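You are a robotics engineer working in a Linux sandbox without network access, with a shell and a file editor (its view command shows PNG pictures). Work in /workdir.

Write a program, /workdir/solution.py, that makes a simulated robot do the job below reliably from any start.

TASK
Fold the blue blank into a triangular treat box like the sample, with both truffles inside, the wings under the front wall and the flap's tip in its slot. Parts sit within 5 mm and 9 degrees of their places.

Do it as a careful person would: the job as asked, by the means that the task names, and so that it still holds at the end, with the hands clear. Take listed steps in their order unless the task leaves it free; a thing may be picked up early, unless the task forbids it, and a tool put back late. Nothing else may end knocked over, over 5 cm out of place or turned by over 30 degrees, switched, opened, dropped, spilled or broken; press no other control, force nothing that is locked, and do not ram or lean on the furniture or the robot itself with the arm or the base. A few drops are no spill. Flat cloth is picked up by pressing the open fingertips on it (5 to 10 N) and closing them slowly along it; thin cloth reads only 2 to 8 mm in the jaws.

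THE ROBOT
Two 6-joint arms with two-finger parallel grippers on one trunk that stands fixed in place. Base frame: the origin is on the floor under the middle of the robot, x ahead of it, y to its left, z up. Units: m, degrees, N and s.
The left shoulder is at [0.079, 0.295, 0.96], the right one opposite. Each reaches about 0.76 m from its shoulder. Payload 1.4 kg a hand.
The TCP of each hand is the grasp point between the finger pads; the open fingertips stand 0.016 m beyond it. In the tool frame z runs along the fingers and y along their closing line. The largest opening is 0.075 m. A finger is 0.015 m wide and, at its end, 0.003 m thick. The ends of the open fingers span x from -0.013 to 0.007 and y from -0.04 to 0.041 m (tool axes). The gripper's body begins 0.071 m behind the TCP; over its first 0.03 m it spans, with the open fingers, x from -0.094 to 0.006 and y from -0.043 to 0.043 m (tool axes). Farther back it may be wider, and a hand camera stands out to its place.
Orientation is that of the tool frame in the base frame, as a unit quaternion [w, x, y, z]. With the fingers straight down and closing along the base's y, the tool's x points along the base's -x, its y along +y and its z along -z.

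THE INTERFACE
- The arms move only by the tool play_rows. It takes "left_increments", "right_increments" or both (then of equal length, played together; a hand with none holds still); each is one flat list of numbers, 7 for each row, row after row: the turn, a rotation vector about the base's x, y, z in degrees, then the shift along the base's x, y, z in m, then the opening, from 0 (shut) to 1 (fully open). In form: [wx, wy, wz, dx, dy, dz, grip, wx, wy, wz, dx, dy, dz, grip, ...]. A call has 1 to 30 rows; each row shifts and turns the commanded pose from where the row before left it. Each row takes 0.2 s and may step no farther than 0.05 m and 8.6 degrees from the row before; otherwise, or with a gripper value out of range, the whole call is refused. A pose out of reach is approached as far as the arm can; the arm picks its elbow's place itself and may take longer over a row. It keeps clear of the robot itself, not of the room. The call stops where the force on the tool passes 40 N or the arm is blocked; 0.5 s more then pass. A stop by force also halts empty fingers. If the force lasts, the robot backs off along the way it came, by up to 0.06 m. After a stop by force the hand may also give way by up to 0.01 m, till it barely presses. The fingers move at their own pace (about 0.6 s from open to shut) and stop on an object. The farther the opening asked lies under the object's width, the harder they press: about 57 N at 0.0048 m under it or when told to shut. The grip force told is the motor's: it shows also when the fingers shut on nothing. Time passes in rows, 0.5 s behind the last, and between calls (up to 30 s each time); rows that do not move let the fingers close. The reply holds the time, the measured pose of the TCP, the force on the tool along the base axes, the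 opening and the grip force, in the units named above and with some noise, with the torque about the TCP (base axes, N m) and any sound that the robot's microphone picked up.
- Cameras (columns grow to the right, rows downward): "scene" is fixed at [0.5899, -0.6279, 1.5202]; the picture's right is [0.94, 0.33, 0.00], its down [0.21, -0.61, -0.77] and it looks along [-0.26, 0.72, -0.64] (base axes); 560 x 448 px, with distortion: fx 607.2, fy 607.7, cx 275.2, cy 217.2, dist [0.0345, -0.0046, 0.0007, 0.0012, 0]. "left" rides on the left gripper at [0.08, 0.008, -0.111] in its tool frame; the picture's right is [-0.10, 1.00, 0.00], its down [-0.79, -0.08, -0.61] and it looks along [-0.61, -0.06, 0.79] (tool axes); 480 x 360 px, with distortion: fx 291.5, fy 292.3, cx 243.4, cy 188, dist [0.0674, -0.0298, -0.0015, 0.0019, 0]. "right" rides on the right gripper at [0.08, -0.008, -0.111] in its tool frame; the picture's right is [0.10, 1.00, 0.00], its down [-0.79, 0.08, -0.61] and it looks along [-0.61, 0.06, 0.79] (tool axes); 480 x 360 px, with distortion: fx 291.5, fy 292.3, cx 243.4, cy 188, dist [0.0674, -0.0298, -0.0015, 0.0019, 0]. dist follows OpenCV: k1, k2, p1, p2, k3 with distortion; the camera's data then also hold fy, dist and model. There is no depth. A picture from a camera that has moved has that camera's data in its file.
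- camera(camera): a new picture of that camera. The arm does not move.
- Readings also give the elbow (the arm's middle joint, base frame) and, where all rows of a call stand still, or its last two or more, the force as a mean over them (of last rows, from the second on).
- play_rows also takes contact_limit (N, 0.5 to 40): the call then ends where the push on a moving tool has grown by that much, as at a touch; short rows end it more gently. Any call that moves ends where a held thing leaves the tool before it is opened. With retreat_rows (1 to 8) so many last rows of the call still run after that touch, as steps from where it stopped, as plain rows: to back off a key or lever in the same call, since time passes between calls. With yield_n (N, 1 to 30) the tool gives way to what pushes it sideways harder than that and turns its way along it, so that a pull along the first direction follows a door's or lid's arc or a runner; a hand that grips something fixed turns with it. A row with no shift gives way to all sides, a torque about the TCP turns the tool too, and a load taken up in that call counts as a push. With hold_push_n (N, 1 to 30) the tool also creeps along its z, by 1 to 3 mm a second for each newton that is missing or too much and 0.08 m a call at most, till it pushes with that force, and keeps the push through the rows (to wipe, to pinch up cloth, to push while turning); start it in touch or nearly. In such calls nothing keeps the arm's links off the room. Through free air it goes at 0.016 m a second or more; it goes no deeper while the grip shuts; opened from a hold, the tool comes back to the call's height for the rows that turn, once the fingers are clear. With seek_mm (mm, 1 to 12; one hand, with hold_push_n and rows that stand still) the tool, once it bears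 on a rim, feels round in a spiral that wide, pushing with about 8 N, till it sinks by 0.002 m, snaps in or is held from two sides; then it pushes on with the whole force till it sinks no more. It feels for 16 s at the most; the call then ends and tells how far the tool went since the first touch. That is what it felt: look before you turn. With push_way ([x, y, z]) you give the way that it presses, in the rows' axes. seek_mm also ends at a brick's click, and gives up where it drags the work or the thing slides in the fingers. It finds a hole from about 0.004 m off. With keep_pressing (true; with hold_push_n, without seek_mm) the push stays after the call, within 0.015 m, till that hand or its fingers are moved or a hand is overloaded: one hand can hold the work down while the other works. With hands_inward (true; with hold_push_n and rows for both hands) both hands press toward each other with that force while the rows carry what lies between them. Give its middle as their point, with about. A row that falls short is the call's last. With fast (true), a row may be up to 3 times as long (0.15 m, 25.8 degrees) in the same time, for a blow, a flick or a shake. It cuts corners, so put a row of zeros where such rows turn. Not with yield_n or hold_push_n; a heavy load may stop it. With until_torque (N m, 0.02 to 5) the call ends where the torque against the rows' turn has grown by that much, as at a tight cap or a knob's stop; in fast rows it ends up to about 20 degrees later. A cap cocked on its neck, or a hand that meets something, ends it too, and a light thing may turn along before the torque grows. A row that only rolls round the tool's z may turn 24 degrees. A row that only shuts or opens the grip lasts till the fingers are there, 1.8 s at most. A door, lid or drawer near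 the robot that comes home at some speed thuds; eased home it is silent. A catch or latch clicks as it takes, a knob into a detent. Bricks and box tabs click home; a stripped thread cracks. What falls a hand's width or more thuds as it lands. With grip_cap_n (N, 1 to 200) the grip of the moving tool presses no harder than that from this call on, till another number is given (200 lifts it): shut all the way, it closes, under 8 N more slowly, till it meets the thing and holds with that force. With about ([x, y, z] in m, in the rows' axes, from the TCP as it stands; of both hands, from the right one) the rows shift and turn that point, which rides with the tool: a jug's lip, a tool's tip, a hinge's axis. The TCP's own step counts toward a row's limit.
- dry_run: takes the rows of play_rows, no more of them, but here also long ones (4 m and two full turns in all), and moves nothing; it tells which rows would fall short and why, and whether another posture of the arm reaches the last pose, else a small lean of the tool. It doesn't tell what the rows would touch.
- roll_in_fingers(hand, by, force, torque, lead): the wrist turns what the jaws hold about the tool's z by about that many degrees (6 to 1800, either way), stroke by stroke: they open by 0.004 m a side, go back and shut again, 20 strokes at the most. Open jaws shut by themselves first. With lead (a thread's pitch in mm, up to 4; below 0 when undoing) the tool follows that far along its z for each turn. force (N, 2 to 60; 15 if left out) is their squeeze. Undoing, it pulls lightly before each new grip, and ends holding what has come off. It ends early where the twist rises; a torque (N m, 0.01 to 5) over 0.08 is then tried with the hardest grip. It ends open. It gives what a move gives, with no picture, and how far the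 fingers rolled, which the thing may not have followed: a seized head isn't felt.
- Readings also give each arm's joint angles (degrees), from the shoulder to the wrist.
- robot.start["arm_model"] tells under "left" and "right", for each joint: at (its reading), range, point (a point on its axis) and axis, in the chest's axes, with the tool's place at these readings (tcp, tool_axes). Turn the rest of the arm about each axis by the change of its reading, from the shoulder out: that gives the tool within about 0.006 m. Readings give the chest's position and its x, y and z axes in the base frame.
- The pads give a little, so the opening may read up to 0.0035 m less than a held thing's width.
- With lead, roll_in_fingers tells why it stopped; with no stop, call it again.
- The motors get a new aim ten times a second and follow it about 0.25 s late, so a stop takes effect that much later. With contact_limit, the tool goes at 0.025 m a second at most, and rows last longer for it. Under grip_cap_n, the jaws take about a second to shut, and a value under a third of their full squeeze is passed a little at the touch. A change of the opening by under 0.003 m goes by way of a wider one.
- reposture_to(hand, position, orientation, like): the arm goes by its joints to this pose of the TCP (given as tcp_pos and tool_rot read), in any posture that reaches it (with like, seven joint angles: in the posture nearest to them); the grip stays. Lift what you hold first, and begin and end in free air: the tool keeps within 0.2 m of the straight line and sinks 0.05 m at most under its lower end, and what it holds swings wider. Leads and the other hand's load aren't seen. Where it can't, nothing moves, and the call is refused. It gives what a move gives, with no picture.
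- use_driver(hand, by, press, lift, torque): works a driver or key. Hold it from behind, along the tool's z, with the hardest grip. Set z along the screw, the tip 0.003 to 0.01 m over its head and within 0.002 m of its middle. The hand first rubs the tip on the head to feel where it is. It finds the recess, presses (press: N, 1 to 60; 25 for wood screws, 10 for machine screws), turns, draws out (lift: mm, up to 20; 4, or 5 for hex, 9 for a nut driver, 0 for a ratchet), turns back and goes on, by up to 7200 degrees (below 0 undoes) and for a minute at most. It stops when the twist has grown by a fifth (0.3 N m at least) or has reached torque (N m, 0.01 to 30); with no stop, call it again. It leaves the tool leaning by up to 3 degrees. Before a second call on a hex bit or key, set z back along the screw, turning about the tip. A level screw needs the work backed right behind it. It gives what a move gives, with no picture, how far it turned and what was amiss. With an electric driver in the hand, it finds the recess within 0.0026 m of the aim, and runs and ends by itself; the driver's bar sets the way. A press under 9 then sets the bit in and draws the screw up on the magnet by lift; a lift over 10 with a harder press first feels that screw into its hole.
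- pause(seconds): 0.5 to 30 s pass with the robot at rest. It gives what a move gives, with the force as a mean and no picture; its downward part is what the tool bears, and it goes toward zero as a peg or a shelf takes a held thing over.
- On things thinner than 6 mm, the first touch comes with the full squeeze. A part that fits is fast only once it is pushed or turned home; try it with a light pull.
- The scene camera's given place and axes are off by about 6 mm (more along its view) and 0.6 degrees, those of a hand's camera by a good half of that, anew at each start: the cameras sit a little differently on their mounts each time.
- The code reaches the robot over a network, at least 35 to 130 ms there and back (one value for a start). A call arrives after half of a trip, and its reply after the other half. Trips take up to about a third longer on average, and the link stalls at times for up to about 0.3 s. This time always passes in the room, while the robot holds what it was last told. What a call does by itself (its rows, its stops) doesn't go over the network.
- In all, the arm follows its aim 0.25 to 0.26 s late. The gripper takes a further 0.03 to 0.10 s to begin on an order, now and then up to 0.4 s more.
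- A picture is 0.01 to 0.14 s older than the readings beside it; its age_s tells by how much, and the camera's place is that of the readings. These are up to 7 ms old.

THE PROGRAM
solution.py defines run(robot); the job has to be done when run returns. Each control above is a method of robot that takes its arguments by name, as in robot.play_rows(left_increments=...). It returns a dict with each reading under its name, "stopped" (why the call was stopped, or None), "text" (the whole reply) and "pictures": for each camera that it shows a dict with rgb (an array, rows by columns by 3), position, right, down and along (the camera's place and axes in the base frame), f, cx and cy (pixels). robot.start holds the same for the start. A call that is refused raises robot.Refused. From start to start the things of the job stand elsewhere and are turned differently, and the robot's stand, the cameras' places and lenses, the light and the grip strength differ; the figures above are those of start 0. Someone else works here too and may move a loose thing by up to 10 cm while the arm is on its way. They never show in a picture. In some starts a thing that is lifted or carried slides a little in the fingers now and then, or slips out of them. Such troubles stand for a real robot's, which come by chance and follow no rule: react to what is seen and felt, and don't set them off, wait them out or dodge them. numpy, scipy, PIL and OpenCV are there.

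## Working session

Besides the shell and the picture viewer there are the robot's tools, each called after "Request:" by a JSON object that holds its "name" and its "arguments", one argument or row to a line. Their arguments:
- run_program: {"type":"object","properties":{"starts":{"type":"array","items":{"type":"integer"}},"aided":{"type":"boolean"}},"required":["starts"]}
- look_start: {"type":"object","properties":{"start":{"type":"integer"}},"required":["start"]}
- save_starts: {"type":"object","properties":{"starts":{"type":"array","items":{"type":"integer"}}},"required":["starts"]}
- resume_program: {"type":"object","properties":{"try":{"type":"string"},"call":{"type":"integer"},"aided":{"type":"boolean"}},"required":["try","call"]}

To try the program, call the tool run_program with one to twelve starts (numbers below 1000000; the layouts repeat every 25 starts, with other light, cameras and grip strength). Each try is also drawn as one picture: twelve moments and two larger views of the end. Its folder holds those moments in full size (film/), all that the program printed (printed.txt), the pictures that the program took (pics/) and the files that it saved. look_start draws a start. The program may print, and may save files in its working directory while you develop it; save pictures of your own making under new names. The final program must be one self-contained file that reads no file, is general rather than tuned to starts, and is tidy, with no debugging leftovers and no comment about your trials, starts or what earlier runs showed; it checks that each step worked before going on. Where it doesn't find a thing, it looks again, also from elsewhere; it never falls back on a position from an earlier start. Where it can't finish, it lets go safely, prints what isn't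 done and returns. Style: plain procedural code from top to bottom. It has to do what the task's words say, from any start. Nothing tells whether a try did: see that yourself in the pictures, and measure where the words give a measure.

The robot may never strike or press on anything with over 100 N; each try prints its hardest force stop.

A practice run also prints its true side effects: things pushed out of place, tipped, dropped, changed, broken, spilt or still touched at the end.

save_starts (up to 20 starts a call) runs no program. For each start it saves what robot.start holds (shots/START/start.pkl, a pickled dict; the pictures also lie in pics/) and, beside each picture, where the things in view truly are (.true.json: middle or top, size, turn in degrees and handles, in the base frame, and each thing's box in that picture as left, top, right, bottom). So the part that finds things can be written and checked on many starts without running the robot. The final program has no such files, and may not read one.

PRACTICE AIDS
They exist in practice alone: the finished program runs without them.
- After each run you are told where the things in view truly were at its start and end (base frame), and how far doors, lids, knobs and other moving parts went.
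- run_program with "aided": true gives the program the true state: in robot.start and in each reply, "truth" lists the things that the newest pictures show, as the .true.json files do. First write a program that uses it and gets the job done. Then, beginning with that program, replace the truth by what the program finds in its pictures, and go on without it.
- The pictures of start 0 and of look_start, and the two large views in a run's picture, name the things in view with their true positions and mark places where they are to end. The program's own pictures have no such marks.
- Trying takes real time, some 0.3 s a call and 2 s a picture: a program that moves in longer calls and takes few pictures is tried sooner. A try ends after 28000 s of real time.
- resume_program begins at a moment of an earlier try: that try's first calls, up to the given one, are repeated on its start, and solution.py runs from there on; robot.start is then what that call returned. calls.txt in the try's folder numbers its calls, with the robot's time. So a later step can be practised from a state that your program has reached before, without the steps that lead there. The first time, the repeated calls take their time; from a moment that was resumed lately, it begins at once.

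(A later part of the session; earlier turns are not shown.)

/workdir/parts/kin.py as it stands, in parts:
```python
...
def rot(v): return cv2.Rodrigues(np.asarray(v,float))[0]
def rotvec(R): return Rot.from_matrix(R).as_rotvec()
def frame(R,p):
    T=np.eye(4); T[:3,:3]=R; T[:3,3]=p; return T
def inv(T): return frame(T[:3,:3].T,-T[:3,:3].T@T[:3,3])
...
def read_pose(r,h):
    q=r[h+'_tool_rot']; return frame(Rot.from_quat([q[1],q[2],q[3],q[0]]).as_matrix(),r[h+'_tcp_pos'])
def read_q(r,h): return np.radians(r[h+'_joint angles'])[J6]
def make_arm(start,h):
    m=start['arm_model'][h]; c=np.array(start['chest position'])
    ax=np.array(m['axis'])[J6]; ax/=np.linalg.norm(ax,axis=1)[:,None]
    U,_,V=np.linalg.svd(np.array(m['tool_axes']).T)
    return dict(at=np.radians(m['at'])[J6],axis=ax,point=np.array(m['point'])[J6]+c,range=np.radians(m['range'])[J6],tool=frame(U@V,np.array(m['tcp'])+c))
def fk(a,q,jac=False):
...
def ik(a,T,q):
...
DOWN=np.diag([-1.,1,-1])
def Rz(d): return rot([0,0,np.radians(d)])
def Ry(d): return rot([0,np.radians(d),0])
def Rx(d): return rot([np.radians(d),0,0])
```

Request:
{"name": "run_program", "arguments": {
  "starts": [3,16],
  "aided": true
}}

```text
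start 3: the program ran to its end; ended at 130 s after 102 calls; force stops 0; side effects: none; picture: runs/004_start3/film.png
truly, at the start (base frame, m): blue box blank middle [0.49, 0.089, 0.751], turned 5.0 degrees; gold truffle middle [0.424, -0.15, 0.764], turned -84.0 degrees; gold truffle middle [0.43, -0.208, 0.764], turned -84.0 degrees; ruler middle [0.42, -0.58, 0.751], turned -10.0 degrees; finished sample box middle [0.481, 0.365, 0.782], turned -120.0 degrees; blue box blank tip middle [0.476, 0.244, 0.751], turned to 0.0 degrees (shut 90.0, open 0.0); kitchen scale tare button middle [0.604, -0.615, 0.769], slid to -0.0 (shut 0.0, open 0.002); blue box blank flap middle [0.479, 0.213, 0.751], turned to 0.0 degrees (shut 120.0, open 0.0); long blue card offcut middle [0.611, 0.371, 0.75], its own corners [[0.585, 0.423, 0.75], [0.61, 0.332, 0.75], [0.636, 0.356, 0.75], [0.636, 0.356, 0.75]], 100% lying open; blue box blank back middle [0.484, 0.16, 0.751], turned to 0.0 degrees (shut 120.0, open 0.0); kitchen scale middle [0.69, -0.56, 0.759], turned -90.0 degrees; blue box blank left end middle [0.421, 0.083, 0.751], turned to 0.0 degrees (shut 90.0, open 0.0); truffle dish middle [0.427, -0.179, 0.754], turned -84.0 degrees
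truly, at the end (base frame, m): blue box blank middle [0.49, 0.089, 0.751], turned 5.0 degrees; gold truffle middle [0.424, -0.15, 0.764], turned -84.0 degrees; gold truffle middle [0.43, -0.208, 0.764], turned -84.0 degrees; ruler middle [0.42, -0.58, 0.751], turned -10.0 degrees; finished sample box middle [0.481, 0.365, 0.782], turned -120.0 degrees; blue box blank tip middle [0.476, 0.244, 0.751], turned to 0.0 degrees (shut 90.0, open 0.0); blue box blank flap middle [0.479, 0.213, 0.751], turned to 0.0 degrees (shut 120.0, open 0.0); blue box blank back middle [0.484, 0.16, 0.751], turned to 0.0 degrees (shut 120.0, open 0.0); blue box blank left end middle [0.421, 0.083, 0.751], turned to 0.0 degrees (shut 90.0, open 0.0)
truly, parts that move: blue box blank tip turns from 90 (shut) to 0 (open) degrees: 0 at the start, 0 to 0 on the way, 0 at the end; kitchen scale tare button slides from 0 (shut) to 2 (open) mm: -0 at the start, -0 to -0 on the way, -0 at the end; blue box blank flap turns from 120 (shut) to 0 (open) degrees: 0 at the start, 0 to 0 on the way, 0 at the end; blue box blank back turns from 120 (shut) to 0 (open) degrees: 0 at the start, 0 to 0 on the way, 0 at the end; blue box blank left end turns from 90 (shut) to 0 (open) degrees: 0 at the start, 0 to 0 on the way, 0 at the end; blue box blank right end turns from 90 (shut) to 0 (open) degrees: 0 at the start, 0 to 0 on the way, 0 at the end; blue box blank front turns from 120 (shut) to 0 (open) degrees: 0 at the start, 0 to 0 on the way, 0 at the end; blue box blank right wing turns from 90 (shut) to 0 (open) degrees: 0 at the start, 0 to 0 on the way, 0 at the end

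start 16: the program ran to its end; ended at 124 s after 102 calls; force stops 0; side effects: none; picture: runs/004_start16/film.png
truly, at the start (base frame, m): blue box blank middle [0.501, 0.081, 0.751], turned 1.0 degrees; gold truffle middle [0.47, -0.118, 0.764], turned 166.0 degrees; gold truffle middle [0.445, -0.159, 0.764], turned -98.0 degrees; truffle dish middle [0.449, -0.13, 0.754], turned -98.0 degrees; blue box blank left wing middle [0.419, 0.054, 0.751], turned to 0.0 degrees (shut 90.0, open 0.0); blue box blank front middle [0.502, 0.012, 0.751], turned to 0.0 degrees (shut 120.0, open 0.0); finished sample box middle [0.511, 0.407, 0.782], turned -74.0 degrees; blue box blank left end middle [0.431, 0.081, 0.751], turned to 0.0 degrees (shut 90.0, open 0.0); blue box blank right wing middle [0.583, 0.056, 0.751], turned to 0.0 degrees (shut 90.0, open 0.0); blue box blank tip middle [0.498, 0.237, 0.751], turned to 0.0 degrees (shut 90.0, open 0.0); blue box blank right end middle [0.57, 0.083, 0.751], turned to 0.0 degrees (shut 90.0, open 0.0); blue box blank flap middle [0.499, 0.205, 0.751], turned to 0.0 degrees (shut 120.0, open 0.0); blue box blank back middle [0.5, 0.152, 0.751], turned to 0.0 degrees (shut 120.0, open 0.0)
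truly, at the end (base frame, m): blue box blank middle [0.501, 0.081, 0.751], turned 1.0 degrees; gold truffle middle [0.47, -0.118, 0.764], turned 166.0 degrees; gold truffle middle [0.445, -0.159, 0.764], turned -98.0 degrees; truffle dish middle [0.449, -0.13, 0.754], turned -98.0 degrees; finished sample box middle [0.511, 0.407, 0.782], turned -74.0 degrees; ruler middle [0.47, -0.58, 0.751], turned -10.0 degrees; blue box blank tip middle [0.498, 0.237, 0.751], turned to 0.0 degrees (shut 90.0, open 0.0); blue box blank flap middle [0.499, 0.205, 0.751], turned to 0.0 degrees (shut 120.0, open 0.0)
truly, parts that move: blue box blank left wing turns from 90 (shut) to 0 (open) degrees: 0 at the start, 0 to 0 on the way, 0 at the end; blue box blank front turns from 120 (shut) to 0 (open) degrees: 0 at the start, 0 to 0 on the way, 0 at the end; blue box blank left end turns from 90 (shut) to 0 (open) degrees: 0 at the start, 0 to 0 on the way, 0 at the end; blue box blank right wing turns from 90 (shut) to 0 (open) degrees: 0 at the start, 0 to 0 on the way, 0 at the end; blue box blank tip turns from 90 (shut) to 0 (open) degrees: 0 at the start, 0 to 0 on the way, 0 at the end; blue box blank right end turns from 90 (shut) to 0 (open) degrees: 0 at the start, 0 to 0 on the way, 0 at the end; blue box blank flap turns from 120 (shut) to 0 (open) degrees: 0 at the start, 0 to 0 on the way, 0 at the end; blue box blank back turns from 120 (shut) to 0 (open) degrees: 0 at the start, 0 to 0 on the way, 0 at the end
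```

```bash
cd /workdir; cat > an1.py <<'E'
exec(open('parts/kin.py').read())
import sys
np.set_printoptions(precision=2)
L=pickle.load(open(sys.argv[1]+'/log.pkl','rb'))
s=L[0]['r']; arm={h:make_arm(s,h) for h in('left','right')}
k=0
for e in L[1:]:
    if 'cmd' not in e: continue
    h=e['h'];r=e['r'];q=read_q(r,h);T=read_pose(r,h)
    if h!=sys.argv[2]: continue
    qc=ik(arm[h],e['cmd'],q); qr=ik(arm[h],T,q)
    k+=1
    print(k,'fkerr',np.abs((fk(arm[h],q)[:3,3]-T[:3,3])*1000).max().round(1),'q',np.degrees(q).round(1),'cmd-q',np.degrees(qc-qr),'mm',((e['cmd']-T)[:3,3]*1000).round(1),r[h+'_ft_force'])
E
python3 an1.py runs/004_start3 left;  python3 an1.py runs/004_start16 right | cut -d'c' -f2- | sed -n '1,1p;6,7p;10,11p;16,17p;24,40p'
```

```text
1 fkerr 0.3 q [23.9 69.4 27.2 80.1 89.6 22.8] cmd-q [ 0.14  1.2  -1.67  3.74  0.34  1.16] mm [-11.2   3.9  -1.3] [-5.8, 2.4, -1.1]
2 fkerr 0.5 q [24.  70.6 24.9 84.1 89.9 23.5] cmd-q [0.36 0.36 1.03 0.11 0.52 0.82] mm [-5.2  0.1 -6.7] [2.4, 0.3, 1.1]
3 fkerr 0.5 q [24.4 70.8 25.2 84.5 90.1 24.1] cmd-q [0.33 0.75 0.83 0.36 0.63 0.67] mm [-6.1  1.3 -8.8] [2.5, -0.4, 1.2]
4 fkerr 0.1 q [24.9 72.1 24.2 85.6 90.7 24.4] cmd-q [ 0.33 -0.41  2.7  -0.62  0.57  0.89] mm [-6.4  1.1 -6.9] [2.4, -0.9, 0.0]
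5 fkerr 0.4 q [25.1 72.2 24.7 86.  91.  24.7] cmd-q [ 0.5  -0.15  2.78 -0.66  0.65  0.94] mm [-7.5  0.4 -9.1] [-5.5, 2.7, 0.3]
6 fkerr 0.7 q [25.7 72.4 26.6 86.4 91.4 25.4] cmd-q [ 0.36 -0.29  1.99 -1.06  0.62  0.53] mm [-2.8 -0.3 -5.7] [-3.4, 3.1, 0.6]
7 fkerr 0.3 q [25.6 73.4 24.3 86.9 91.4 25.4] cmd-q [ 0.02 -1.06  2.62 -1.25  0.18  0.19] mm [-1.7  1.1 -1.9] [3.8, -2.0, 1.5]
8 fkerr 0.3 q [25.4 73.4 24.7 86.6 91.4 25.4] cmd-q [-0.2  -1.58  1.98 -1.43 -0.28 -0.26] mm [ 2.4 -0.1  4.3] [4.8, -2.0, 0.6]
9 fkerr 0.3 q [25.3 73.4 24.6 86.2 91.3 25.4] cmd-q [-0.51 -2.24  2.22 -1.75 -0.52 -0.56] mm [5.1 1.  8.5] [4.0, -2.4, -0.6]
10 fkerr 0.4 q [24.7 71.8 28.  84.  91.1 25.2] cmd-q [-0.33 -0.98 -1.84  0.2  -0.73 -0.83] mm [ 7.9 -2.3 14.5] [4.7, -2.7, -1.7]
11 fkerr 0.6 q [24.3 71.7 25.5 84.1 90.6 24.6] cmd-q [-0.35 -1.48  0.72 -0.66 -0.61 -0.71] mm [3.6 0.2 8.9] [5.5, -2.9, -0.7]
12 fkerr 0.4 q [24.1 71.6 25.2 84.1 90.4 24.5] cmd-q [-0.54 -1.54  0.23 -0.75 -0.89 -0.89] mm [ 6.   0.2 11.3] [-0.6, -0.7, -1.8]
13 fkerr 0.7 q [23.6 71.3 24.5 83.9 90.  24. ] cmd-q [-0.47 -1.77  0.75 -1.12 -0.79 -0.81] mm [ 6.  -0.2 11.1] [6.2, -3.1, -0.1]
14 fkerr 0.1 q [23.2 71.  24.  83.4 89.6 23.5] cmd-q [-0.37 -1.77  0.62 -0.89 -0.75 -0.72] mm [ 5.1 -0.5 11.9] [-4.4, 1.9, -0.9]
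15 fkerr 0.3 q [22.8 71.1 21.8 83.5 89.  23. ] cmd-q [-0.36 -2.8   3.44 -1.9  -0.6  -0.5 ] mm [2.1 1.  9.1] [3.8, -2.0, -0.7]
16 fkerr 0.1 q [22.4 70.8 23.3 82.7 88.6 22.8] cmd-q [-0.39 -2.09 -0.05 -0.67 -0.6  -0.77] mm [ 7.  -0.6 17.4] [7.5, -3.7, -0.9]
17 fkerr 0.6 q [22.4 69.7 22.5 82.4 88.7 22.6] cmd-q [-0.02 -0.85  1.83 -0.27 -0.29 -0.31] mm [-3.5  1.  -0.2] [-4.8, 0.6, -1.1]
18 fkerr 0.3 q [22.7 69.9 25.  82.9 88.8 22.7] cmd-q [ 0.11 -0.7  -0.4  -0.38  0.02  0.09] mm [ 3.6 -2.5  7.1] [1.0, -0.6, -0.5]
19 fkerr 0.3 q [22.8 70.  24.7 83.3 88.8 22.7] cmd-q [ 0.43 -0.54  0.62 -0.51  0.36  0.53] mm [-0.2 -3.2  1.6] [3.9, -0.7, 0.0]
20 fkerr 0.2 q [23.3 69.9 25.6 83.2 89.1 22.8] cmd-q [ 0.28  0.29 -0.51  0.36  0.4   0.73] mm [-0.8 -1.5 -0.3] [-7.9, 4.2, -1.3]
21 fkerr 0.4 q [23.5 69.9 26.1 83.4 89.4 23.2] cmd-q [ 0.58  0.48 -0.27  0.32  0.65  0.8 ] mm [-2.6 -2.7 -2.8] [-8.3, 3.5, -0.1]
22 fkerr 0.2 q [23.9 70.1 25.7 83.8 89.8 23.7] cmd-q [0.5  0.76 0.51 0.28 0.62 0.73] mm [-5.3 -0.8 -7.9] [-1.1, 1.1, 0.9]
23 fkerr 0.5 q [24.4 70.2 27.4 84.1 90.1 23.9] cmd-q [ 0.41  1.24 -1.04  0.62  0.63  0.87] mm [-2.1 -1.4 -5.7] [-6.7, 3.6, -1.0]
24 fkerr 0.7 q [24.7 71.2 25.  85.  90.5 24.5] cmd-q [0.45 0.55 1.7  0.13 0.75 0.68] mm [ -8.1   1.5 -10.4] [-2.5, 2.0, 0.9]
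25 fkerr 0.4 q [24.7 71.5 24.  85.4 90.5 24.5] cmd-q [ 0.06 -0.25  2.54 -0.89  0.25  0.28] mm [-4.4  2.1 -7.8] [-7.7, 3.2, -0.2]
26 fkerr 0.7 q [24.4 72.  25.6 85.1 90.4 24.5] cmd-q [-0.07 -0.91  0.22 -0.71 -0.05 -0.19] mm [ 4.  -1.2  5.8] [4.2, -2.0, -0.7]
27 fkerr 0.6 q [24.4 71.8 24.9 84.8 90.4 24.5] cmd-q [-0.39 -1.16  0.65 -0.92 -0.36 -0.51] mm [4.6 0.7 6.3] [-3.5, 1.8, -0.8]
28 fkerr 0.5 q [17.2 35.1 93.7 34.3 69.5  4.4] cmd-q [-0.37 -1.61  0.86 -1.38 -1.42 -1.  ] mm [ 3.5 -1.4  9.5] [6.7, -2.3, -1.3]
29 fkerr 0.5 q [20.9 75.4 20.3 81.8 87.1  4. ] cmd-q [1.17 1.42 1.2  2.91 4.9  0.81] mm [ 9.   0.2 -9.1] [-5.1, 2.8, 0.9]
30 fkerr 0.5 q [ 31.3  33.3  98.2  32.1 115.6  39.6] cmd-q [ -0.48   5.46 -10.74   8.57   2.29   3.93] mm [19.6 -2.3  6.1] [4.1, -4.0, -1.4]
31 fkerr 0.6 q [ 19.1  53.2  60.4  68.7  60.6 -36.2] cmd-q [  1.04   6.48 -10.65   6.88   3.99  -1.05] mm [ 8.1  1.  -8.3] [-8.7, 1.6, -1.1]
32 fkerr 0.2 q [ 29.7  54.4  56.6  56.3 112.   11.5] cmd-q [  0.42  17.88 -31.39  20.18   5.1    3.89] mm [12.8  1.3 -9.3] [-8.7, 5.5, -0.8]
33 fkerr 0.5 q [18.3 46.1 80.4 36.2 73.3 12.3] cmd-q [  0.54   5.11 -12.37   8.59   1.2   -0.67] mm [18.9 -7.2 10.7] [7.0, -2.2, -1.5]
34 fkerr 0.6 q [ 32.9  68.4  33.8  81.5 105.5   0.9] cmd-q [0.51 2.91 0.36 3.78 5.91 0.89] mm [ 9.7  7.4 -9.1] [-7.7, 5.6, -0.8]
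35 fkerr 0.5 q [24.6 50.7 66.1 47.  83.7  4.7] cmd-q [  0.45   7.34 -15.71   9.23   2.53   1.54] mm [20.7 -7.2  7.8] [9.2, -4.0, -0.6]
36 fkerr 0.3 q [ 32.1  46.8  80.1  50.6  98.3 -47.4] cmd-q [ 1.44  0.94 -1.58 -2.36  6.86 -0.72] mm [19.2 -2.7  6.6] [6.3, -4.4, -0.6]
37 fkerr 0.7 q [ 24.2  46.9  77.7  35.5  74.1 -25.3] cmd-q [ 1.03  3.39 -6.69  2.91  4.14  2.34] mm [15.1 -5.4  0.9] [6.0, -2.6, 0.0]
38 fkerr 0.5 q [24.1 52.4 49.8 70.1 87.1 22.2] cmd-q [ -0.17  22.11 -38.89  24.38   2.87   1.83] mm [  8.9   5.2 -14.3] [-9.0, 3.9, -2.7]
39 fkerr 0.1 q [-32.5   4.  106.   70.7  86.  -29.9] cmd-q [ 4.09  2.5  -2.64  0.81  4.61  2.29] mm [10.9 -0.7  1.4] [0.3, 0.5, -2.4]
md-q [ 5.47  7.64  0.08 -6.45  0.78  6.13] mm [ 57.4 105.4 -47.6] [-4.7, -3.5, -1.9]
md-q [  6.15  41.78 -65.34  25.8    0.5    6.56] mm [ 57.8 102.6 -53.4] [-1.4, -1.9, 0.3]
md-q [  5.85  40.95 -65.    25.09   0.1    6.14] mm [ 62.  103.8 -48.6] [-1.9, -0.6, 0.8]
md-q [  5.59  38.65 -63.74  23.06  -0.79   5.55] mm [ 70.9 108.9 -35.7] [-2.7, -0.2, -1.8]
md-q [  5.72  37.81 -62.71  22.2   -0.6    5.47] mm [ 71.6 109.1 -33.1] [-1.4, 0.4, -2.7]
md-q [  6.26  35.49 -58.51  19.18   0.18   6.21] mm [ 72.4 109.  -27.1] [-0.4, 0.6, -3.3]
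md-q [  6.58  36.43 -58.82  20.17   0.6    6.64] mm [ 67.1 107.8 -33.4] [0.7, 0.9, -1.3]
md-q [  6.43  41.15 -63.17  25.31   0.71   6.89] mm [ 52.7 100.3 -54.7] [1.2, -0.8, 2.6]
md-q [  6.12  40.19 -62.72  24.36   0.34   6.46] mm [ 57.5 101.6 -49.5] [-1.4, -1.1, 0.2]
md-q [  6.02  39.38 -62.31  23.58   0.19   6.13] mm [ 61.2 103.  -45. ] [-2.6, -1.3, 0.3]
md-q [  5.81  38.68 -62.    22.88  -0.27   5.69] mm [ 64.8 104.5 -40.4] [-0.4, 0.5, -0.5]
md-q [  4.06  31.7  -45.73  15.45   3.2    3.09] mm [ 71.6 107.1 -48.5] [-5.7, -5.7, -1.6]
md-q [  0.87   9.99   0.04   2.7  -15.22  10.7 ] mm [ 41.4 115.3 -49.2] [-5.6, -4.1, 0.0]
md-q [ 2.83  9.89 -0.28  5.77 -8.03  9.  ] mm [ 48.2 117.2 -44.5] [0.3, 1.4, 0.0]
md-q [ 10.69  29.5  -45.79  27.56  10.81  12.01] mm [ 43.1 117.8 -27.7] [6.2, 5.2, 0.6]
md-q [  5.23  31.76 -45.84  31.41  -5.06  13.15] mm [ 47.5 114.1 -39.4] [-6.8, -3.2, -2.1]
md-q [  6.79  30.56 -45.6   32.69  12.22  19.23] mm [ 47.9 121.3 -28.6] [5.3, 5.1, 0.1]
md-q [  3.57  29.64 -45.71  23.04 -16.53  11.11] mm [ 48.9 122.5 -21.9] [9.2, 5.4, -1.3]
md-q [  6.87  31.09 -45.65  31.71   6.64  16.73] mm [ 47.7 120.5 -27.1] [7.6, 4.8, 0.3]
md-q [  0.48  29.54 -45.75  19.14 -17.92  11.52] mm [ 50.6 119.4 -29.1] [7.0, 4.8, -0.6]
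md-q [  8.    31.64 -45.7   31.85   3.57   7.26] mm [ 45.9 117.2 -43.3] [-6.8, -3.1, -1.6]
md-q [  2.46  32.4  -45.72  27.62 -12.43  12.83] mm [ 43.  118.7 -44.4] [-8.3, -7.7, -2.5]
md-q [ 16.13  30.31 -22.02  12.1   -5.51  23.43] mm [ 34.3 118.9 -40. ] [2.9, 0.8, 2.4]
```

```bash
cd /workdir; cat > parts/vis0.py <<'E'
HALF=np.array([[6,160.3],[9,151.3],[50,107.2],[50,34],[108.3,0.5],[103.5,-2.3],[103.5,-29],[69,-48.5],[55,-30.5],[50,-33],[50,-104]])/1000
def outline(half=HALF): return np.vstack([half,half[::-1]*[-1,1]])
def cam_pose(p): 
    U,_,V=np.linalg.svd(np.c_[p['right'],p['down'],p['along']]); return frame(U@V,p['position'])
def project(p,C,X):
    Y=(np.asarray(X)-C[:3,3])@C[:3,:3]; z=np.maximum(Y[...,2],1e-3)
    x,y=Y[...,0]/z,Y[...,1]/z; k1,k2,p1,p2,_=p['dist']; r2=np.minimum(x*x+y*y,2.0); g=1+k1*r2+k2*r2*r2
    return np.stack([p['f']*(x*g+2*p1*x*y+p2*(r2+2*x*x))+p['cx'],p['fy']*(y*g+p1*(r2+2*y*y)+2*p2*x*y)+p['cy']],-1)
def sample(img,uv):
    uv=uv.astype(np.float32); s=uv.shape[:-1]; uv=uv.reshape(len(uv),-1,2)
    return cv2.remap(img,uv[...,0],uv[...,1],cv2.INTER_LINEAR,borderMode=cv2.BORDER_CONSTANT,borderValue=np.nan).reshape(s+img.shape[2:])
def blueness(p):
    a=p['rgb'].astype(np.float32); s=a.sum(2)
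    b=(a[...,2]-a[...,0])/(s+30)
    dark=cv2.dilate((cv2.GaussianBlur(a.max(2),(0,0),0.7)<95).astype(np.uint8),np.ones((3,3),np.uint8))>0
    b[dark]=np.nan
    return b
def edge_points(poly,step=0.003,z=0.0008):
    X=[];N=[];I=[]
    for i,(a,b) in enumerate(zip(poly,np.roll(poly,-1,0))):
        L=np.linalg.norm(b-a); n=max(1,int((L-0.003)/step)); t=(b-a)/L
        for s in (np.linspace(0.002,L-0.002,n) if n>1 else [L/2]): X.append([*(a+t*s),z]); N.append([-t[1],t[0],0]); I.append((i,s/L))
    return np.array(X),np.array(N),np.array(I)
def find_edges(p,b,C,X,N,reach):
    uv=project(p,C,X); tn=project(p,C,X+np.cross([0,0,1],N)*5e-4)-uv
    n=np.c_[tn[:,1],-tn[:,0]]; n/=np.linalg.norm(n,axis=1)[:,None]+1e-12
    n*=np.sign(((project(p,C,X+N*5e-4)-uv)*n).sum(1))[:,None]
    s=np.arange(-reach-3,reach+3.01,0.5)
    t=np.c_[-n[:,1],n[:,0]]
    prof=sum(sample(b,uv[:,None]+s[None,:,None]*n[:,None]+k*t[:,None]) for k in(-1,0,1))/3
    k=np.r_[np.ones(6),0,-np.ones(6)]/6
    g=np.stack([prof[:,i:i+len(s)-12]*k[i] for i in range(13)]).sum(0)
    g=np.nan_to_num(g,nan=-1); j=g.argmax(1); r=np.arange(len(j)); best=g[r,j]
    w=np.stack([prof[r,j+i] for i in range(13)],1)
    hi,lo=w[:,:2].mean(1),w[:,-2:].mean(1)
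    off=s[j+6]+(((w-lo[:,None])/(hi-lo+1e-9)[:,None]).sum(1)-6.5)*0.5
    ok=(best>0.05)&(j>0)&(j<g.shape[1]-1)&np.isfinite(off)
    return uv+np.nan_to_num(off)[:,None]*n,n,ok
def nudge(C,d): return frame(rot(d[3:])@C[:3,:3],C[:3,3]+d[:3])
def fit_cam(p,C,poly,reaches=(25,15,8,4,3,3)):
    b=blueness(p); X,N,I=edge_points(poly)
    for reach in reaches:
        m,n,ok=find_edges(p,b,C,X,N,reach)
        if ok.sum()<20: return None
        for it in range(4):
            f=lambda c:((project(p,c,X[ok])-m[ok])*n[ok]).sum(1)
            e=f(C); J=np.stack([(f(nudge(C,d))-e)/1e-5 for d in np.eye(6)*1e-5],1)
            w=1/(1+(e/(reach/5))**2)
            C=nudge(C,-np.linalg.solve((J.T*w)@J+np.diag([1e3]*3+[1e2]*3)*(reach/3)**2,(J.T*w)@e))
    return C,e,ok,m,n
def coarse(p,C,poly,span=0.03):
    b=np.nan_to_num(np.clip((blueness(p)-0.01)*30,-1,1)); S=500
    g=np.arange(-0.22,0.22,1/S); u,v=np.meshgrid(g,g+0.03)
    top=np.nan_to_num(sample(b,project(p,C,np.stack([u,v,0*u],-1))))
    best=(-1e9,)
    for yaw in range(-8,9,2):
        t=np.zeros((180,180),np.uint8); q=poly@Rz(yaw)[:2,:2].T
        cv2.fillPoly(t,[np.round((q-[-0.18,-0.15])*S).astype(np.int32)],1)
        t=2.*t-cv2.dilate(t,np.ones((11,11),np.uint8))
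        s=cv2.matchTemplate(top,t.astype(np.float32),cv2.TM_CCORR); j=np.unravel_index(s.argmax(),s.shape)
        best=max(best,(s.max(),yaw,(j[1]-20)/S,(j[0]-20)/S))
    return inv(frame(Rz(best[1]),[best[2],best[3],0]))@C
E
cat > an2.py <<'E'
exec(open('parts/kin.py').read());exec(open('parts/vis0.py').read())
import sys
np.set_printoptions(precision=2)
def trueB(T):
    g=lambda n:[t for t in T if t['name']==n][0]
    b=np.array(g('blue box blank')['centre']); d=np.array(g('blue box blank tip')['centre'])-b
    return frame(Rz(np.degrees(np.arctan2(d[1],d[0]))-90),[b[0],b[1],0.75])
obs=[]
for run in ['runs/004_start3','runs/004_start16']:
    L=pickle.load(open(run+'/log.pkl','rb'))
    B=trueB(L[0]['r']['truth'])
    for e in L[1:]:
        if 'cmd' in e: last=e; continue
        h=e['pic']; p=e['r']['pictures'][h]; Cr=cam_pose(p)
        C=coarse(p,inv(B)@Cr,outline()); f=fit_cam(p,C,outline())
        if f is None: print('fail'); continue
        C,res,ok,m,n=f; obs.append((p,C))
        M=inv(read_pose(last['r'],h))@Cr
        Tt=B@C@inv(M); Tr=read_pose(last['r'],h)
        print(h,ok.sum(),res.std().round(2),'dpos',(Tt-Tr)[:3,3]*1000,'drot',np.degrees(rotvec(Tt[:3,:3]@Tr[:3,:3].T)),np.degrees(read_q(last['r'],h)).round())
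pickle.dump(obs,open('obs.pkl','wb'))
E
python3 an2.py
```

```text
left 158 0.36 dpos [ 4.28  3.83 -5.74] drot [ 2.91 -1.41 -3.69] [24. 69. 27. 80. 90. 23.]
left 169 0.33 dpos [ 2.66  3.42 -6.02] drot [ 2.79 -0.53 -4.25] [24. 72. 25. 85. 90. 24.]
left 197 0.3 dpos [ 3.82  1.84 -8.99] drot [ 3.77 -1.64 -2.83] [17. 35. 94. 34. 70.  4.]
left 145 0.35 dpos [ 5.01  4.16 -6.48] drot [ 2.93 -0.69 -3.61] [21. 75. 20. 82. 87.  4.]
left 185 0.32 dpos [1.92 7.74 0.5 ] drot [ 4.11 -0.22 -2.85] [ 31.  33.  98.  32. 116.  40.]
left 173 0.36 dpos [  5.69  -3.63 -10.2 ] drot [ 2.6 -3.  -3.7] [ 19.  53.  60.  69.  61. -36.]
left 108 0.24 dpos [3.29 4.29 2.55] drot [ 3.84 -0.88 -3.  ] [ 30.  54.  57.  56. 112.  12.]
left 132 0.23 dpos [ 2.66  2.09 -9.92] drot [ 4.   -1.41 -2.83] [18. 46. 80. 36. 73. 12.]
left 169 0.33 dpos [ 9.37  1.41 -0.72] drot [ 2.27 -0.67 -3.66] [ 33.  68.  34.  82. 106.   1.]
left 145 0.37 dpos [ 3.95  2.54 -6.68] drot [ 4.   -1.47 -3.21] [25. 51. 66. 47. 84.  5.]
left 157 0.36 dpos [ 7.86 -1.75 -2.  ] drot [ 3.09 -1.26 -3.35] [ 32.  47.  80.  51.  98. -47.]
left 136 0.42 dpos [ 5.96 -2.03 -5.96] drot [ 4.15 -2.29 -2.58] [ 24.  47.  78.  36.  74. -25.]
right 184 0.29 dpos [14.03  9.04 18.05] drot [ 3.48 -5.33  3.9 ] [32. 70. 22. 88. 90. 31.]
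right 171 0.29 dpos [-1.83  0.41 -1.56] drot [ 0.93 -1.75  4.27] [31. 38. 85. 57. 91. 31.]
right 156 0.31 dpos [-1.05  0.41 -0.05] drot [ 0.06 -0.29  3.47] [ 39.  46.  68.  54. 115.  23.]
right 203 0.35 dpos [5.12 6.61 6.69] drot [ 2.22 -2.53  4.22] [ 37.  66.  27.  88. 102.  32.]
right 218 0.34 dpos [1.14 3.83 0.21] drot [ 0.87 -2.12  3.75] [35. 67. 25. 85. 95.  6.]
right 217 0.29 dpos [ 2.65  5.98 -3.28] drot [ 1.   -3.96  3.51] [ 28.  51.  61.  60.  64. -58.]
right 207 0.35 dpos [ 0.66  2.38 -2.25] drot [ 0.16 -2.84  4.37] [26. 51. 59. 54. 84. -1.]
right 170 0.33 dpos [ 1.35  4.48 -0.3 ] drot [ 0.43 -1.55  3.25] [ 43.  50.  67.  44. 106. -54.]
right 140 0.37 dpos [-2.07 -0.68 -5.14] drot [ 0.27 -2.28  4.51] [25. 58. 56. 56. 82. 34.]
right 163 0.33 dpos [ 2.06  3.22 -3.21] drot [ 0.65 -1.44  3.55] [ 38.  49.  65.  56.  98. -38.]
right 156 0.39 dpos [-5.    2.07 -1.27] drot [ 0.48 -0.79  4.34] [ 37.  48.  74.  52. 101.  53.]
right 235 0.32 dpos [ 1.97  4.7  -1.69] drot [ 0.91 -4.12  3.29] [ 31.  44.  77.  43.  64. -30.]
left 216 0.34 dpos [-15.63  13.99 -12.75] drot [ 2.01  4.3  -4.35] [23. 71. 22. 84. 90. 23.]
left 211 0.33 dpos [-3.46  5.65  0.86] drot [ 0.67  1.69 -4.61] [24. 64. 38. 78. 90. 24.]
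left 208 0.36 dpos [-3.43  7.06 -4.48] drot [ 1.71 -0.09 -3.67] [16. 36. 92. 37. 70.  4.]
left 159 0.3 dpos [-11.21  10.96 -13.21] drot [ 1.46  3.09 -4.08] [20. 74. 20. 79. 86.  3.]
left 195 0.3 dpos [-6.18  7.85 -2.03] drot [ 2.95  2.44 -4.06] [ 31.  31. 100.  30. 115.  38.]
left 184 0.3 dpos [ 5.48  3.64 -3.35] drot [-0.39 -1.52 -3.48] [ 18.  53.  58.  72.  59. -38.]
left 120 0.2 dpos [-3.87  8.39  1.46] drot [ 1.99  1.37 -4.27] [ 29.  52.  58.  55. 111.  10.]
left 158 0.31 dpos [-3.58  6.66 -5.18] drot [ 2.   -0.2  -3.87] [18. 44. 82. 35. 72. 11.]
left 185 0.31 dpos [3.09 6.97 3.63] drot [ 0.36  2.17 -4.02] [ 32.  66.  37.  80. 104.  -0.]
left 156 0.35 dpos [-2.77  7.14 -3.54] drot [ 2.14  0.14 -4.04] [24. 50. 67. 47. 83.  4.]
left 167 0.31 dpos [4.83 5.41 0.14] drot [ 0.72  1.71 -4.04] [ 31.  46.  80.  52.  97. -49.]
left 151 0.34 dpos [ 1.02  6.42 -3.91] drot [ 2.04 -0.76 -3.76] [ 23.  46.  78.  36.  72. -26.]
right 239 0.36 dpos [ 5.39 11.8  15.48] drot [ 1.88 -3.94  0.82] [33. 64. 28. 87. 89. 32.]
right 197 0.3 dpos [-4.56  6.22  5.53] drot [ 0.51 -2.12  1.27] [32. 35. 86. 60. 90. 32.]
right 185 0.33 dpos [-6.83  6.35  4.32] drot [ 1.04 -1.51  0.93] [ 41.  42.  69.  58. 114.  25.]
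right 221 0.36 dpos [-4.76 10.42  4.7 ] drot [ 0.74 -1.79  1.3 ] [ 38.  60.  34.  87. 103.  33.]
right 216 0.31 dpos [-5.91  7.09  4.48] drot [ 0.45 -1.67  0.87] [37. 60. 33. 82. 96.  6.]
right 252 0.33 dpos [-4.13 -1.65  2.66] drot [-0.09 -2.59  1.  ] [ 29.  46.  65.  60.  63. -58.]
right 262 0.35 dpos [-6.65  4.93  5.44] drot [ 0.28 -2.18  1.43] [27. 46. 64. 54. 84. -1.]
right 192 0.35 dpos [-7.87 -1.92  4.3 ] drot [ 1.31 -1.62  0.38] [ 44.  46.  69.  45. 105. -54.]
right 170 0.38 dpos [-4.1   5.75  4.47] drot [ 0.03 -1.92  1.35] [26. 53. 59. 57. 83. 34.]
right 180 0.29 dpos [-6.71  0.02  3.07] drot [ 1.14 -1.75  0.53] [ 39.  45.  66.  57.  98. -38.]
right 199 0.37 dpos [-6.1   9.33  5.35] drot [ 0.8  -1.52  1.57] [ 39.  44.  75.  55. 103.  53.]
right 226 0.34 dpos [-6.23 -1.04  4.48] drot [ 0.26 -2.46  0.98] [ 32.  40.  81.  43.  64. -30.]
```

```bash
cd /workdir; cat > ba.py <<'E'
exec(open('parts/kin.py').read());exec(open('parts/vis0.py').read())
from scipy.optimize import least_squares
np.set_printoptions(precision=2)
obs=pickle.load(open('obs.pkl','rb'))
half=HALF.copy()
for rep in range(3):
    poly=outline(half); A=[];Bv=[];bias=[]
    X,N,I=edge_points(poly); idx=I[:,0].astype(int); s=I[:,1]
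    H=np.zeros((24,24));G=np.zeros(24);new=[];allr=[]
    for p,C in obs:
        C,e,ok,m,n=fit_cam(p,C,poly,(4,3,3)); new.append((p,C))
        def f(c,hf,z=0.0008,bi=0):
            pl=outline(hf); Y=np.c_[pl[idx]*(1-s[:,None])+np.roll(pl,-1,0)[idx]*s[:,None],np.full(len(s),z)]
            return ((project(p,c,Y[ok])-m[ok])*n[ok]).sum(1)+bi
        e=f(C,half); Jc=np.stack([(f(nudge(C,d),half)-e)/1e-5 for d in np.eye(6)*1e-5],1)
        Jh=np.stack([(f(C,half+d.reshape(-1,2))-e)/1e-5 for d in np.eye(22)*1e-5]+[e*0+1000,0*e],1)
        w=np.sqrt(1/(1+(e/.6)**2)); Jc*=w[:,None];Jh*=w[:,None];e=e*w
        Q=np.linalg.qr(Jc)[0]; Jh-=Q@(Q.T@Jh); e-=Q@(Q.T@e); H+=Jh.T@Jh;G+=Jh.T@e; allr+=list(e)
    pr=np.ones(24)*1e4; pr[[4,5,20]]=1e12; pr[[6,18]]=1e12
    d=-np.linalg.solve(H+np.diag(pr),G); half=half+d[:22].reshape(-1,2); obs=new
    print(np.std(allr),'bias px',d[22]*1000,(half*1000).round(2).tolist())
E
python3 ba.py
```

```text
0.23597413885962643 bias px 0.22040651061058683 [[5.94, 160.48], [9.04, 151.37], [50.0, 107.2], [50.0, 33.52], [108.34, -0.1], [103.2, -2.67], [102.98, -27.91], [68.82, -47.64], [55.42, -30.31], [50.0, -33.06], [50.0, -102.94]]
0.1442576028120701 bias px 0.23284942189261118 [[5.91, 160.53], [9.05, 151.39], [50.0, 107.2], [50.0, 33.43], [108.41, -0.24], [103.16, -2.84], [103.01, -27.87], [68.83, -47.61], [55.51, -30.36], [50.0, -33.16], [50.0, -102.92]]
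0.14760613096283182 bias px 0.233748355532415 [[5.87, 160.52], [9.1, 151.34], [50.0, 107.2], [50.0, 33.41], [108.42, -0.28], [103.14, -2.9], [103.02, -27.86], [68.83, -47.61], [55.52, -30.39], [50.0, -33.18], [50.0, -102.92]]
```

```bash
cd /workdir; sed -i 's/^HALF=.*/HALF=np.array([[5.9,160.5],[9.05,151.35],[50,107.2],[50,33.4],[108.4,-0.25],[103.15,-2.9],[103.0,-27.9],[68.8,-47.6],[55.5,-30.4],[50,-33.2],[50,-102.95]])\/1000/; s/    return uv+np.nan_to_num(off)\[:,None\]\*n,n,ok/    return uv+(np.nan_to_num(off)[:,None]-0.23)*n,n,ok/' parts/vis0.py; cat > an3.py <<'E'
exec(open('parts/kin.py').read());exec(open('parts/vis0.py').read())
from scipy.optimize import least_squares
np.set_printoptions(precision=2)
def trueB(T):
    g=lambda n:[t for t in T if t['name']==n][0]
    b=np.array(g('blue box blank')['centre']); d=np.array(g('blue box blank tip')['centre'])-b
    return frame(Rz(np.degrees(np.arctan2(d[1],d[0]))-90),[b[0],b[1],0.75])
for run in ['runs/004_start3','runs/004_start16']:
    L=pickle.load(open(run+'/log.pkl','rb')); s=L[0]['r']
    B=trueB(s['truth'])
    for hh in('left','right'):
        a=make_arm(s,hh); M=inv(read_pose(s,hh))@cam_pose(s['pictures'][hh]); D=[]
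        for e in L[1:]:
            if 'cmd' in e: last=e; continue
            h=e['pic']
            if h!=hh: continue
            p=e['r']['pictures'][h]; Cr=cam_pose(p)
            C=coarse(p,inv(B)@Cr,outline()); C=fit_cam(p,C,outline())[0]
            q=ik(a,Cr@inv(M),read_q(last['r'],h))
            D.append((q,B@C,np.linalg.norm((Cr@inv(M)-read_pose(last['r'],h))[:3,3])*1000,p['age_s']))
        def res(x,pri=True):
            out=[]
            for q,C,_,_ in D:
                T,J,P=fk(a,q,True)
                g=np.array([0,P[4,0]*0,0,0,0,0.])
                w=J[3:].T; com=T[:3,3]-T[:3,2]*0.12-T[:3,0]*0.03
                tau=np.array([np.cross(com-P[i],[0,0,-1])@w[i] for i in range(6)])
                F=fk(a,q+x[:6]+x[12:18]*tau)@M@frame(rot(x[9:12]),x[6:9])
                out+=list((C-F)[:3,3]*1000)+list(np.degrees(rotvec(C[:3,:3]@F[:3,:3].T))*3)
            return np.r_[out,x[:6]/0.05,x[6:9]/0.002,x[9:12]/0.005,x[12:]/0.1] if pri else np.reshape(out,(-1,6))
        x=least_squares(res,np.zeros(18),loss='soft_l1').x
        print(run,hh,'off',np.degrees(x[:6]),'mount',x[6:9]*1000,np.degrees(x[9:12]),'sag',np.degrees(x[12:]))
        print(np.c_[res(x,False),[d[2:] for d in D]].round(1).tolist())
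E
python3 an3.py
```

```text
runs/004_start3 left off [ 1.46  0.01  0.01 -0.17  3.4  -2.66] mount [ 3.65 -1.08  6.34] [0.26 0.25 0.08] sag [ 0.   -0.19  0.66 11.19  3.81 -0.28]
[[0.9, 0.5, -0.2, -0.8, -0.6, 0.3, 3.2, 0.0], [-0.9, -1.2, 0.1, 0.0, 0.6, -0.0, 0.2, 0.0], [-0.6, -1.1, 0.1, 0.4, -0.7, 0.2, 0.5, 0.0], [-0.7, 1.3, 0.2, -0.4, 0.1, 1.0, 1.2, 0.0], [-0.6, -0.2, 0.8, 0.7, 1.0, -0.1, 1.6, 0.0], [0.1, -1.5, -0.1, -0.1, -1.5, 0.9, 1.8, 0.0], [0.8, 1.0, 0.5, -0.4, 0.7, 0.0, 1.6, 0.0], [-0.9, -0.3, -0.8, 0.8, -0.6, 0.0, 1.6, 0.0], [1.5, -0.8, -0.3, -1.2, 0.4, 1.4, 2.9, 0.0], [-0.4, 0.0, -0.2, 1.4, -0.2, -0.6, 1.4, 0.0], [0.4, 0.2, 0.0, 0.6, 1.1, 1.9, 1.8, 0.0], [0.6, -0.1, 0.1, 1.1, -1.2, -0.6, 1.0, 0.0]]
runs/004_start3 right off [ 0.86 -0.59 -1.1  -3.91  0.15 -3.19] mount [-1.4  -1.91  0.99] [ 0.13 -0.12 -0.05] sag [ 0.   -2.96 18.15  0.03  3.77  1.46]
[[2.7, -0.8, 9.9, 7.7, -10.9, -0.3, 1.9, 0.0], [-0.1, 0.8, 0.2, -0.2, 0.4, 0.1, 0.4, 0.0], [0.8, 0.6, 1.7, 0.2, 1.5, -0.9, 1.8, 0.0], [-1.2, -0.4, 1.9, 3.6, -4.4, 0.4, 1.7, 0.0], [-5.8, -2.1, -2.4, 0.5, -1.4, -0.5, 2.8, 0.0], [-1.6, -0.2, -0.4, -0.5, -1.3, -0.6, 1.8, 0.0], [-0.0, -1.2, -0.2, 0.5, -1.0, 1.5, 0.2, 0.0], [0.1, 1.4, -0.5, -0.5, 0.1, -1.4, 1.0, 0.0], [-0.7, -3.0, -2.6, -1.2, 0.5, 1.1, 2.0, 0.0], [-1.0, 0.2, -1.3, -0.7, 0.9, -1.3, 1.9, 0.0], [-0.3, 0.5, -0.7, -0.7, 1.2, 1.0, 0.2, 0.0], [0.6, 1.6, 0.9, -0.0, -1.9, -0.8, 1.3, 0.0]]
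runs/004_start16 left off [ 0.34  0.03 -1.33  2.03  0.39 -4.16] mount [ 2.84 -3.14 -0.94] [-0.05  0.43  0.13] sag [ 0.    1.89 -0.54  8.86  6.32  0.02]
[[-2.6, 2.2, -6.1, 3.4, 9.2, 0.4, 2.3, 0.0], [2.1, -2.7, 1.4, -0.4, -0.0, -0.1, 0.4, 0.0], [-1.9, -1.0, -0.0, 0.6, 0.1, 0.6, 1.8, 0.0], [-2.7, 2.1, -6.6, 0.9, 5.7, 0.8, 7.1, 0.0], [-0.9, 0.5, -0.4, -0.0, 1.0, -0.7, 2.2, 0.0], [2.7, -1.5, 0.6, -0.6, -1.7, 0.9, 3.4, 0.0], [1.2, -0.4, 0.7, -1.0, -0.7, -0.3, 1.6, 0.0], [-0.6, -0.6, -0.3, 0.6, -1.0, -0.3, 1.6, 0.0], [3.6, -1.3, 1.0, -1.9, -0.2, 1.1, 2.9, 0.0], [0.1, -0.6, 0.0, 0.3, -0.7, -0.6, 1.9, 0.0], [0.5, 1.6, -0.3, -0.2, 1.7, 1.5, 1.7, 0.0], [0.1, 0.7, 0.4, 0.5, -1.0, -1.0, 1.1, 0.0]]
runs/004_start16 right off [ 0.93 -2.67  1.66 -3.54  1.05 -0.13] mount [ 3.5  -0.4  -4.36] [0.14 0.21 0.03] sag [0.   1.2  6.68 0.84 5.56 2.1 ]
[[1.4, -1.7, 4.7, 4.9, -6.3, -0.5, 1.9, 0.0], [0.8, 1.3, 0.3, -0.2, 0.2, 0.1, 0.3, 0.0], [0.3, 0.4, 0.7, 0.5, 0.8, -0.7, 1.9, 0.0], [-3.0, -0.4, -2.2, 0.1, -0.2, 0.5, 1.0, 0.0], [-3.5, -0.8, -1.9, -0.1, 0.1, -0.3, 0.7, 0.0], [-0.2, -0.3, 0.5, -0.5, -0.7, -0.2, 1.2, 0.0], [-0.2, -0.9, 0.2, 0.7, -0.7, 1.7, 0.1, 0.0], [-1.0, 0.5, -0.1, -0.1, 0.4, -1.1, 1.4, 0.0], [-0.4, -1.7, -1.7, -0.6, -0.1, 0.8, 2.2, 0.0], [-1.2, 0.0, -0.8, 0.2, 0.5, -1.4, 1.0, 0.0], [-0.3, 0.6, -0.4, -0.2, 1.0, 1.3, 0.7, 0.0], [0.6, 0.6, 0.9, -0.1, -1.0, -0.2, 1.2, 0.0]]
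```

```bash
cd /workdir; cat parts/kin.py > solution.py; cat >> solution.py <<'E'
def run(robot):
    r=robot.start; log=[dict(r=r)]
    arm={h:make_arm(r,h) for h in('left','right')}
    cmd={h:read_pose(r,h) for h in arm}
    def go(h,T,g=0,n=None,still=3,tag=''):
        w=np.degrees(rotvec(T[:3,:3]@cmd[h][:3,:3].T)); d=T[:3,3]-cmd[h][:3,3]
        n=n or int(max(2,np.ceil(np.linalg.norm(w)/6),np.ceil(np.linalg.norm(d)/0.03)))
        rows=(list(w/n)+list(d/n)+[g])*n+[0,0,0,0,0,0,g]*still
        r=robot.play_rows(**{h+'_increments':[float(x) for x in rows]})
        cmd[h]=T; log.append(dict(h=h,cmd=T,r=r,n=n,tag=tag))
        if r['stopped']: print(r['text'])
    def pic(c): log.append(dict(pic=c,r=robot.camera(camera=c)))
    c=np.array([t for t in r['truth'] if t['name']=='blue box blank'][0]['centre'])
    h='left'
    T0=frame(Rz(-15)@Ry(-25)@DOWN,c+[-0.03,0,0.07])
    go(h,T0,0); pic(h)
    q=ik(arm[h],T0,arm[h]['at'])
    for k,d in enumerate([1]*8+[-1]*14+[1]*10):
        q=q+d*np.radians(0.3)
        go(h,fk(arm[h],q),0,n=2,tag='fr')
        if k%3==0: pic(h)
    for a in [-40,-30,-20,-12,-6,0,6,12,20,12,6,0,-6,-12,-20]:
        go(h,frame(Rz(-15)@Ry(a)@DOWN,c+[-0.05,0,0.07]),tag='pitch%d'%a); pic(h)
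    for a in [-30,-20,-10,-5,0,5,10,20,30,10,5,0,-5,-10]:
        go(h,frame(Rz(-15)@Ry(-25)@Rx(a)@DOWN,c+[-0.03,0,0.07]),tag='roll%d'%a); pic(h)
    pickle.dump(log,open('log.pkl','wb'))
E
```

```text
(no output)
```

Request:
{"name": "run_program", "arguments": {
  "starts": [0],
  "aided": true
}}

```text
start 0: the program ran to its end; ended at 110 s after 103 calls; force stops 0; side effects: none; picture: runs/005_start0/film.png
truly, at the start (base frame, m): blue box blank middle [0.469, 0.188, 0.751], turned 14.0 degrees; gold truffle middle [0.432, 0.002, 0.764], turned -72.0 degrees; gold truffle middle [0.45, -0.053, 0.764], turned -72.0 degrees; blue box blank left end middle [0.402, 0.172, 0.751], turned to 0.0 degrees (shut 90.0, open 0.0); blue box blank left wing middle [0.396, 0.143, 0.751], turned to 0.0 degrees (shut 90.0, open 0.0); ruler middle [0.42, -0.43, 0.751], turned -10.0 degrees; blue box blank back middle [0.451, 0.257, 0.751], turned to 0.0 degrees (shut 120.0, open 0.0); blue box blank flap middle [0.438, 0.309, 0.751], turned to 0.0 degrees (shut 120.0, open 0.0); blue box blank tip middle [0.431, 0.339, 0.751], turned to 0.0 degrees (shut 90.0, open 0.0); blue box blank front middle [0.486, 0.121, 0.751], turned to 0.0 degrees (shut 120.0, open 0.0); blue box blank right end middle [0.536, 0.206, 0.751], turned to 0.0 degrees (shut 90.0, open 0.0); blue box blank right wing middle [0.555, 0.183, 0.751], turned to 0.0 degrees (shut 90.0, open 0.0); truffle dish middle [0.441, -0.025, 0.754], turned -72.0 degrees; kitchen scale tare button middle [0.604, -0.465, 0.769], slid to -0.0 (shut 0.0, open 0.002); base of the mint box middle [0.673, 0.243, 0.774], turned to -0.0 degrees (shut 0.0, open 19.0); right side of the mint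 box middle [0.677, 0.208, 0.766], turned to 0.0 degrees (shut 0.0, open 19.0)
truly, at the end (base frame, m): blue box blank middle [0.469, 0.188, 0.751], turned 14.0 degrees; gold truffle middle [0.432, 0.002, 0.764], turned -72.0 degrees; gold truffle middle [0.45, -0.053, 0.764], turned -72.0 degrees; blue box blank left end middle [0.402, 0.172, 0.751], turned to 0.0 degrees (shut 90.0, open 0.0); blue box blank left wing middle [0.396, 0.143, 0.751], turned to 0.0 degrees (shut 90.0, open 0.0); blue box blank back middle [0.451, 0.257, 0.751], turned to 0.0 degrees (shut 120.0, open 0.0); blue box blank front middle [0.486, 0.121, 0.751], turned to 0.0 degrees (shut 120.0, open 0.0); blue box blank right end middle [0.536, 0.206, 0.751], turned to 0.0 degrees (shut 90.0, open 0.0); blue box blank flap middle [0.438, 0.309, 0.751], turned to 0.0 degrees (shut 120.0, open 0.0); blue box blank right wing middle [0.555, 0.183, 0.751], turned to 0.0 degrees (shut 90.0, open 0.0); truffle dish middle [0.441, -0.025, 0.754], turned -72.0 degrees; base of the mint box middle [0.673, 0.243, 0.774], turned to -0.0 degrees (shut 0.0, open 19.0); right side of the mint box middle [0.677, 0.208, 0.766], turned to 0.0 degrees (shut 0.0, open 19.0); ruler middle [0.42, -0.43, 0.751], turned -10.0 degrees; front of the mint box middle [0.696, 0.221, 0.78], turned to -0.0 degrees (shut 0.0, open 19.0); right back gusset of the mint box middle [0.693, 0.198, 0.75], turned to -0.1 degrees (shut 0.0, open 90.0)
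truly, parts that move: blue box blank left end turns from 90 (shut) to 0 (open) degrees: 0 at the start, 0 to 0 on the way, 0 at the end; blue box blank left wing turns from 90 (shut) to 0 (open) degrees: 0 at the start, 0 to 0 on the way, 0 at the end; blue box blank back turns from 120 (shut) to 0 (open) degrees: 0 at the start, 0 to 0 on the way, 0 at the end; blue box blank flap turns from 120 (shut) to 0 (open) degrees: 0 at the start, 0 to 0 on the way, 0 at the end; blue box blank tip turns from 90 (shut) to 0 (open) degrees: 0 at the start, 0 to 0 on the way, 0 at the end; blue box blank front turns from 120 (shut) to 0 (open) degrees: 0 at the start, 0 to 0 on the way, 0 at the end; blue box blank right end turns from 90 (shut) to 0 (open) degrees: 0 at the start, 0 to 0 on the way, 0 at the end; blue box blank right wing turns from 90 (shut) to 0 (open) degrees: 0 at the start, 0 to 0 on the way, 0 at the end
```

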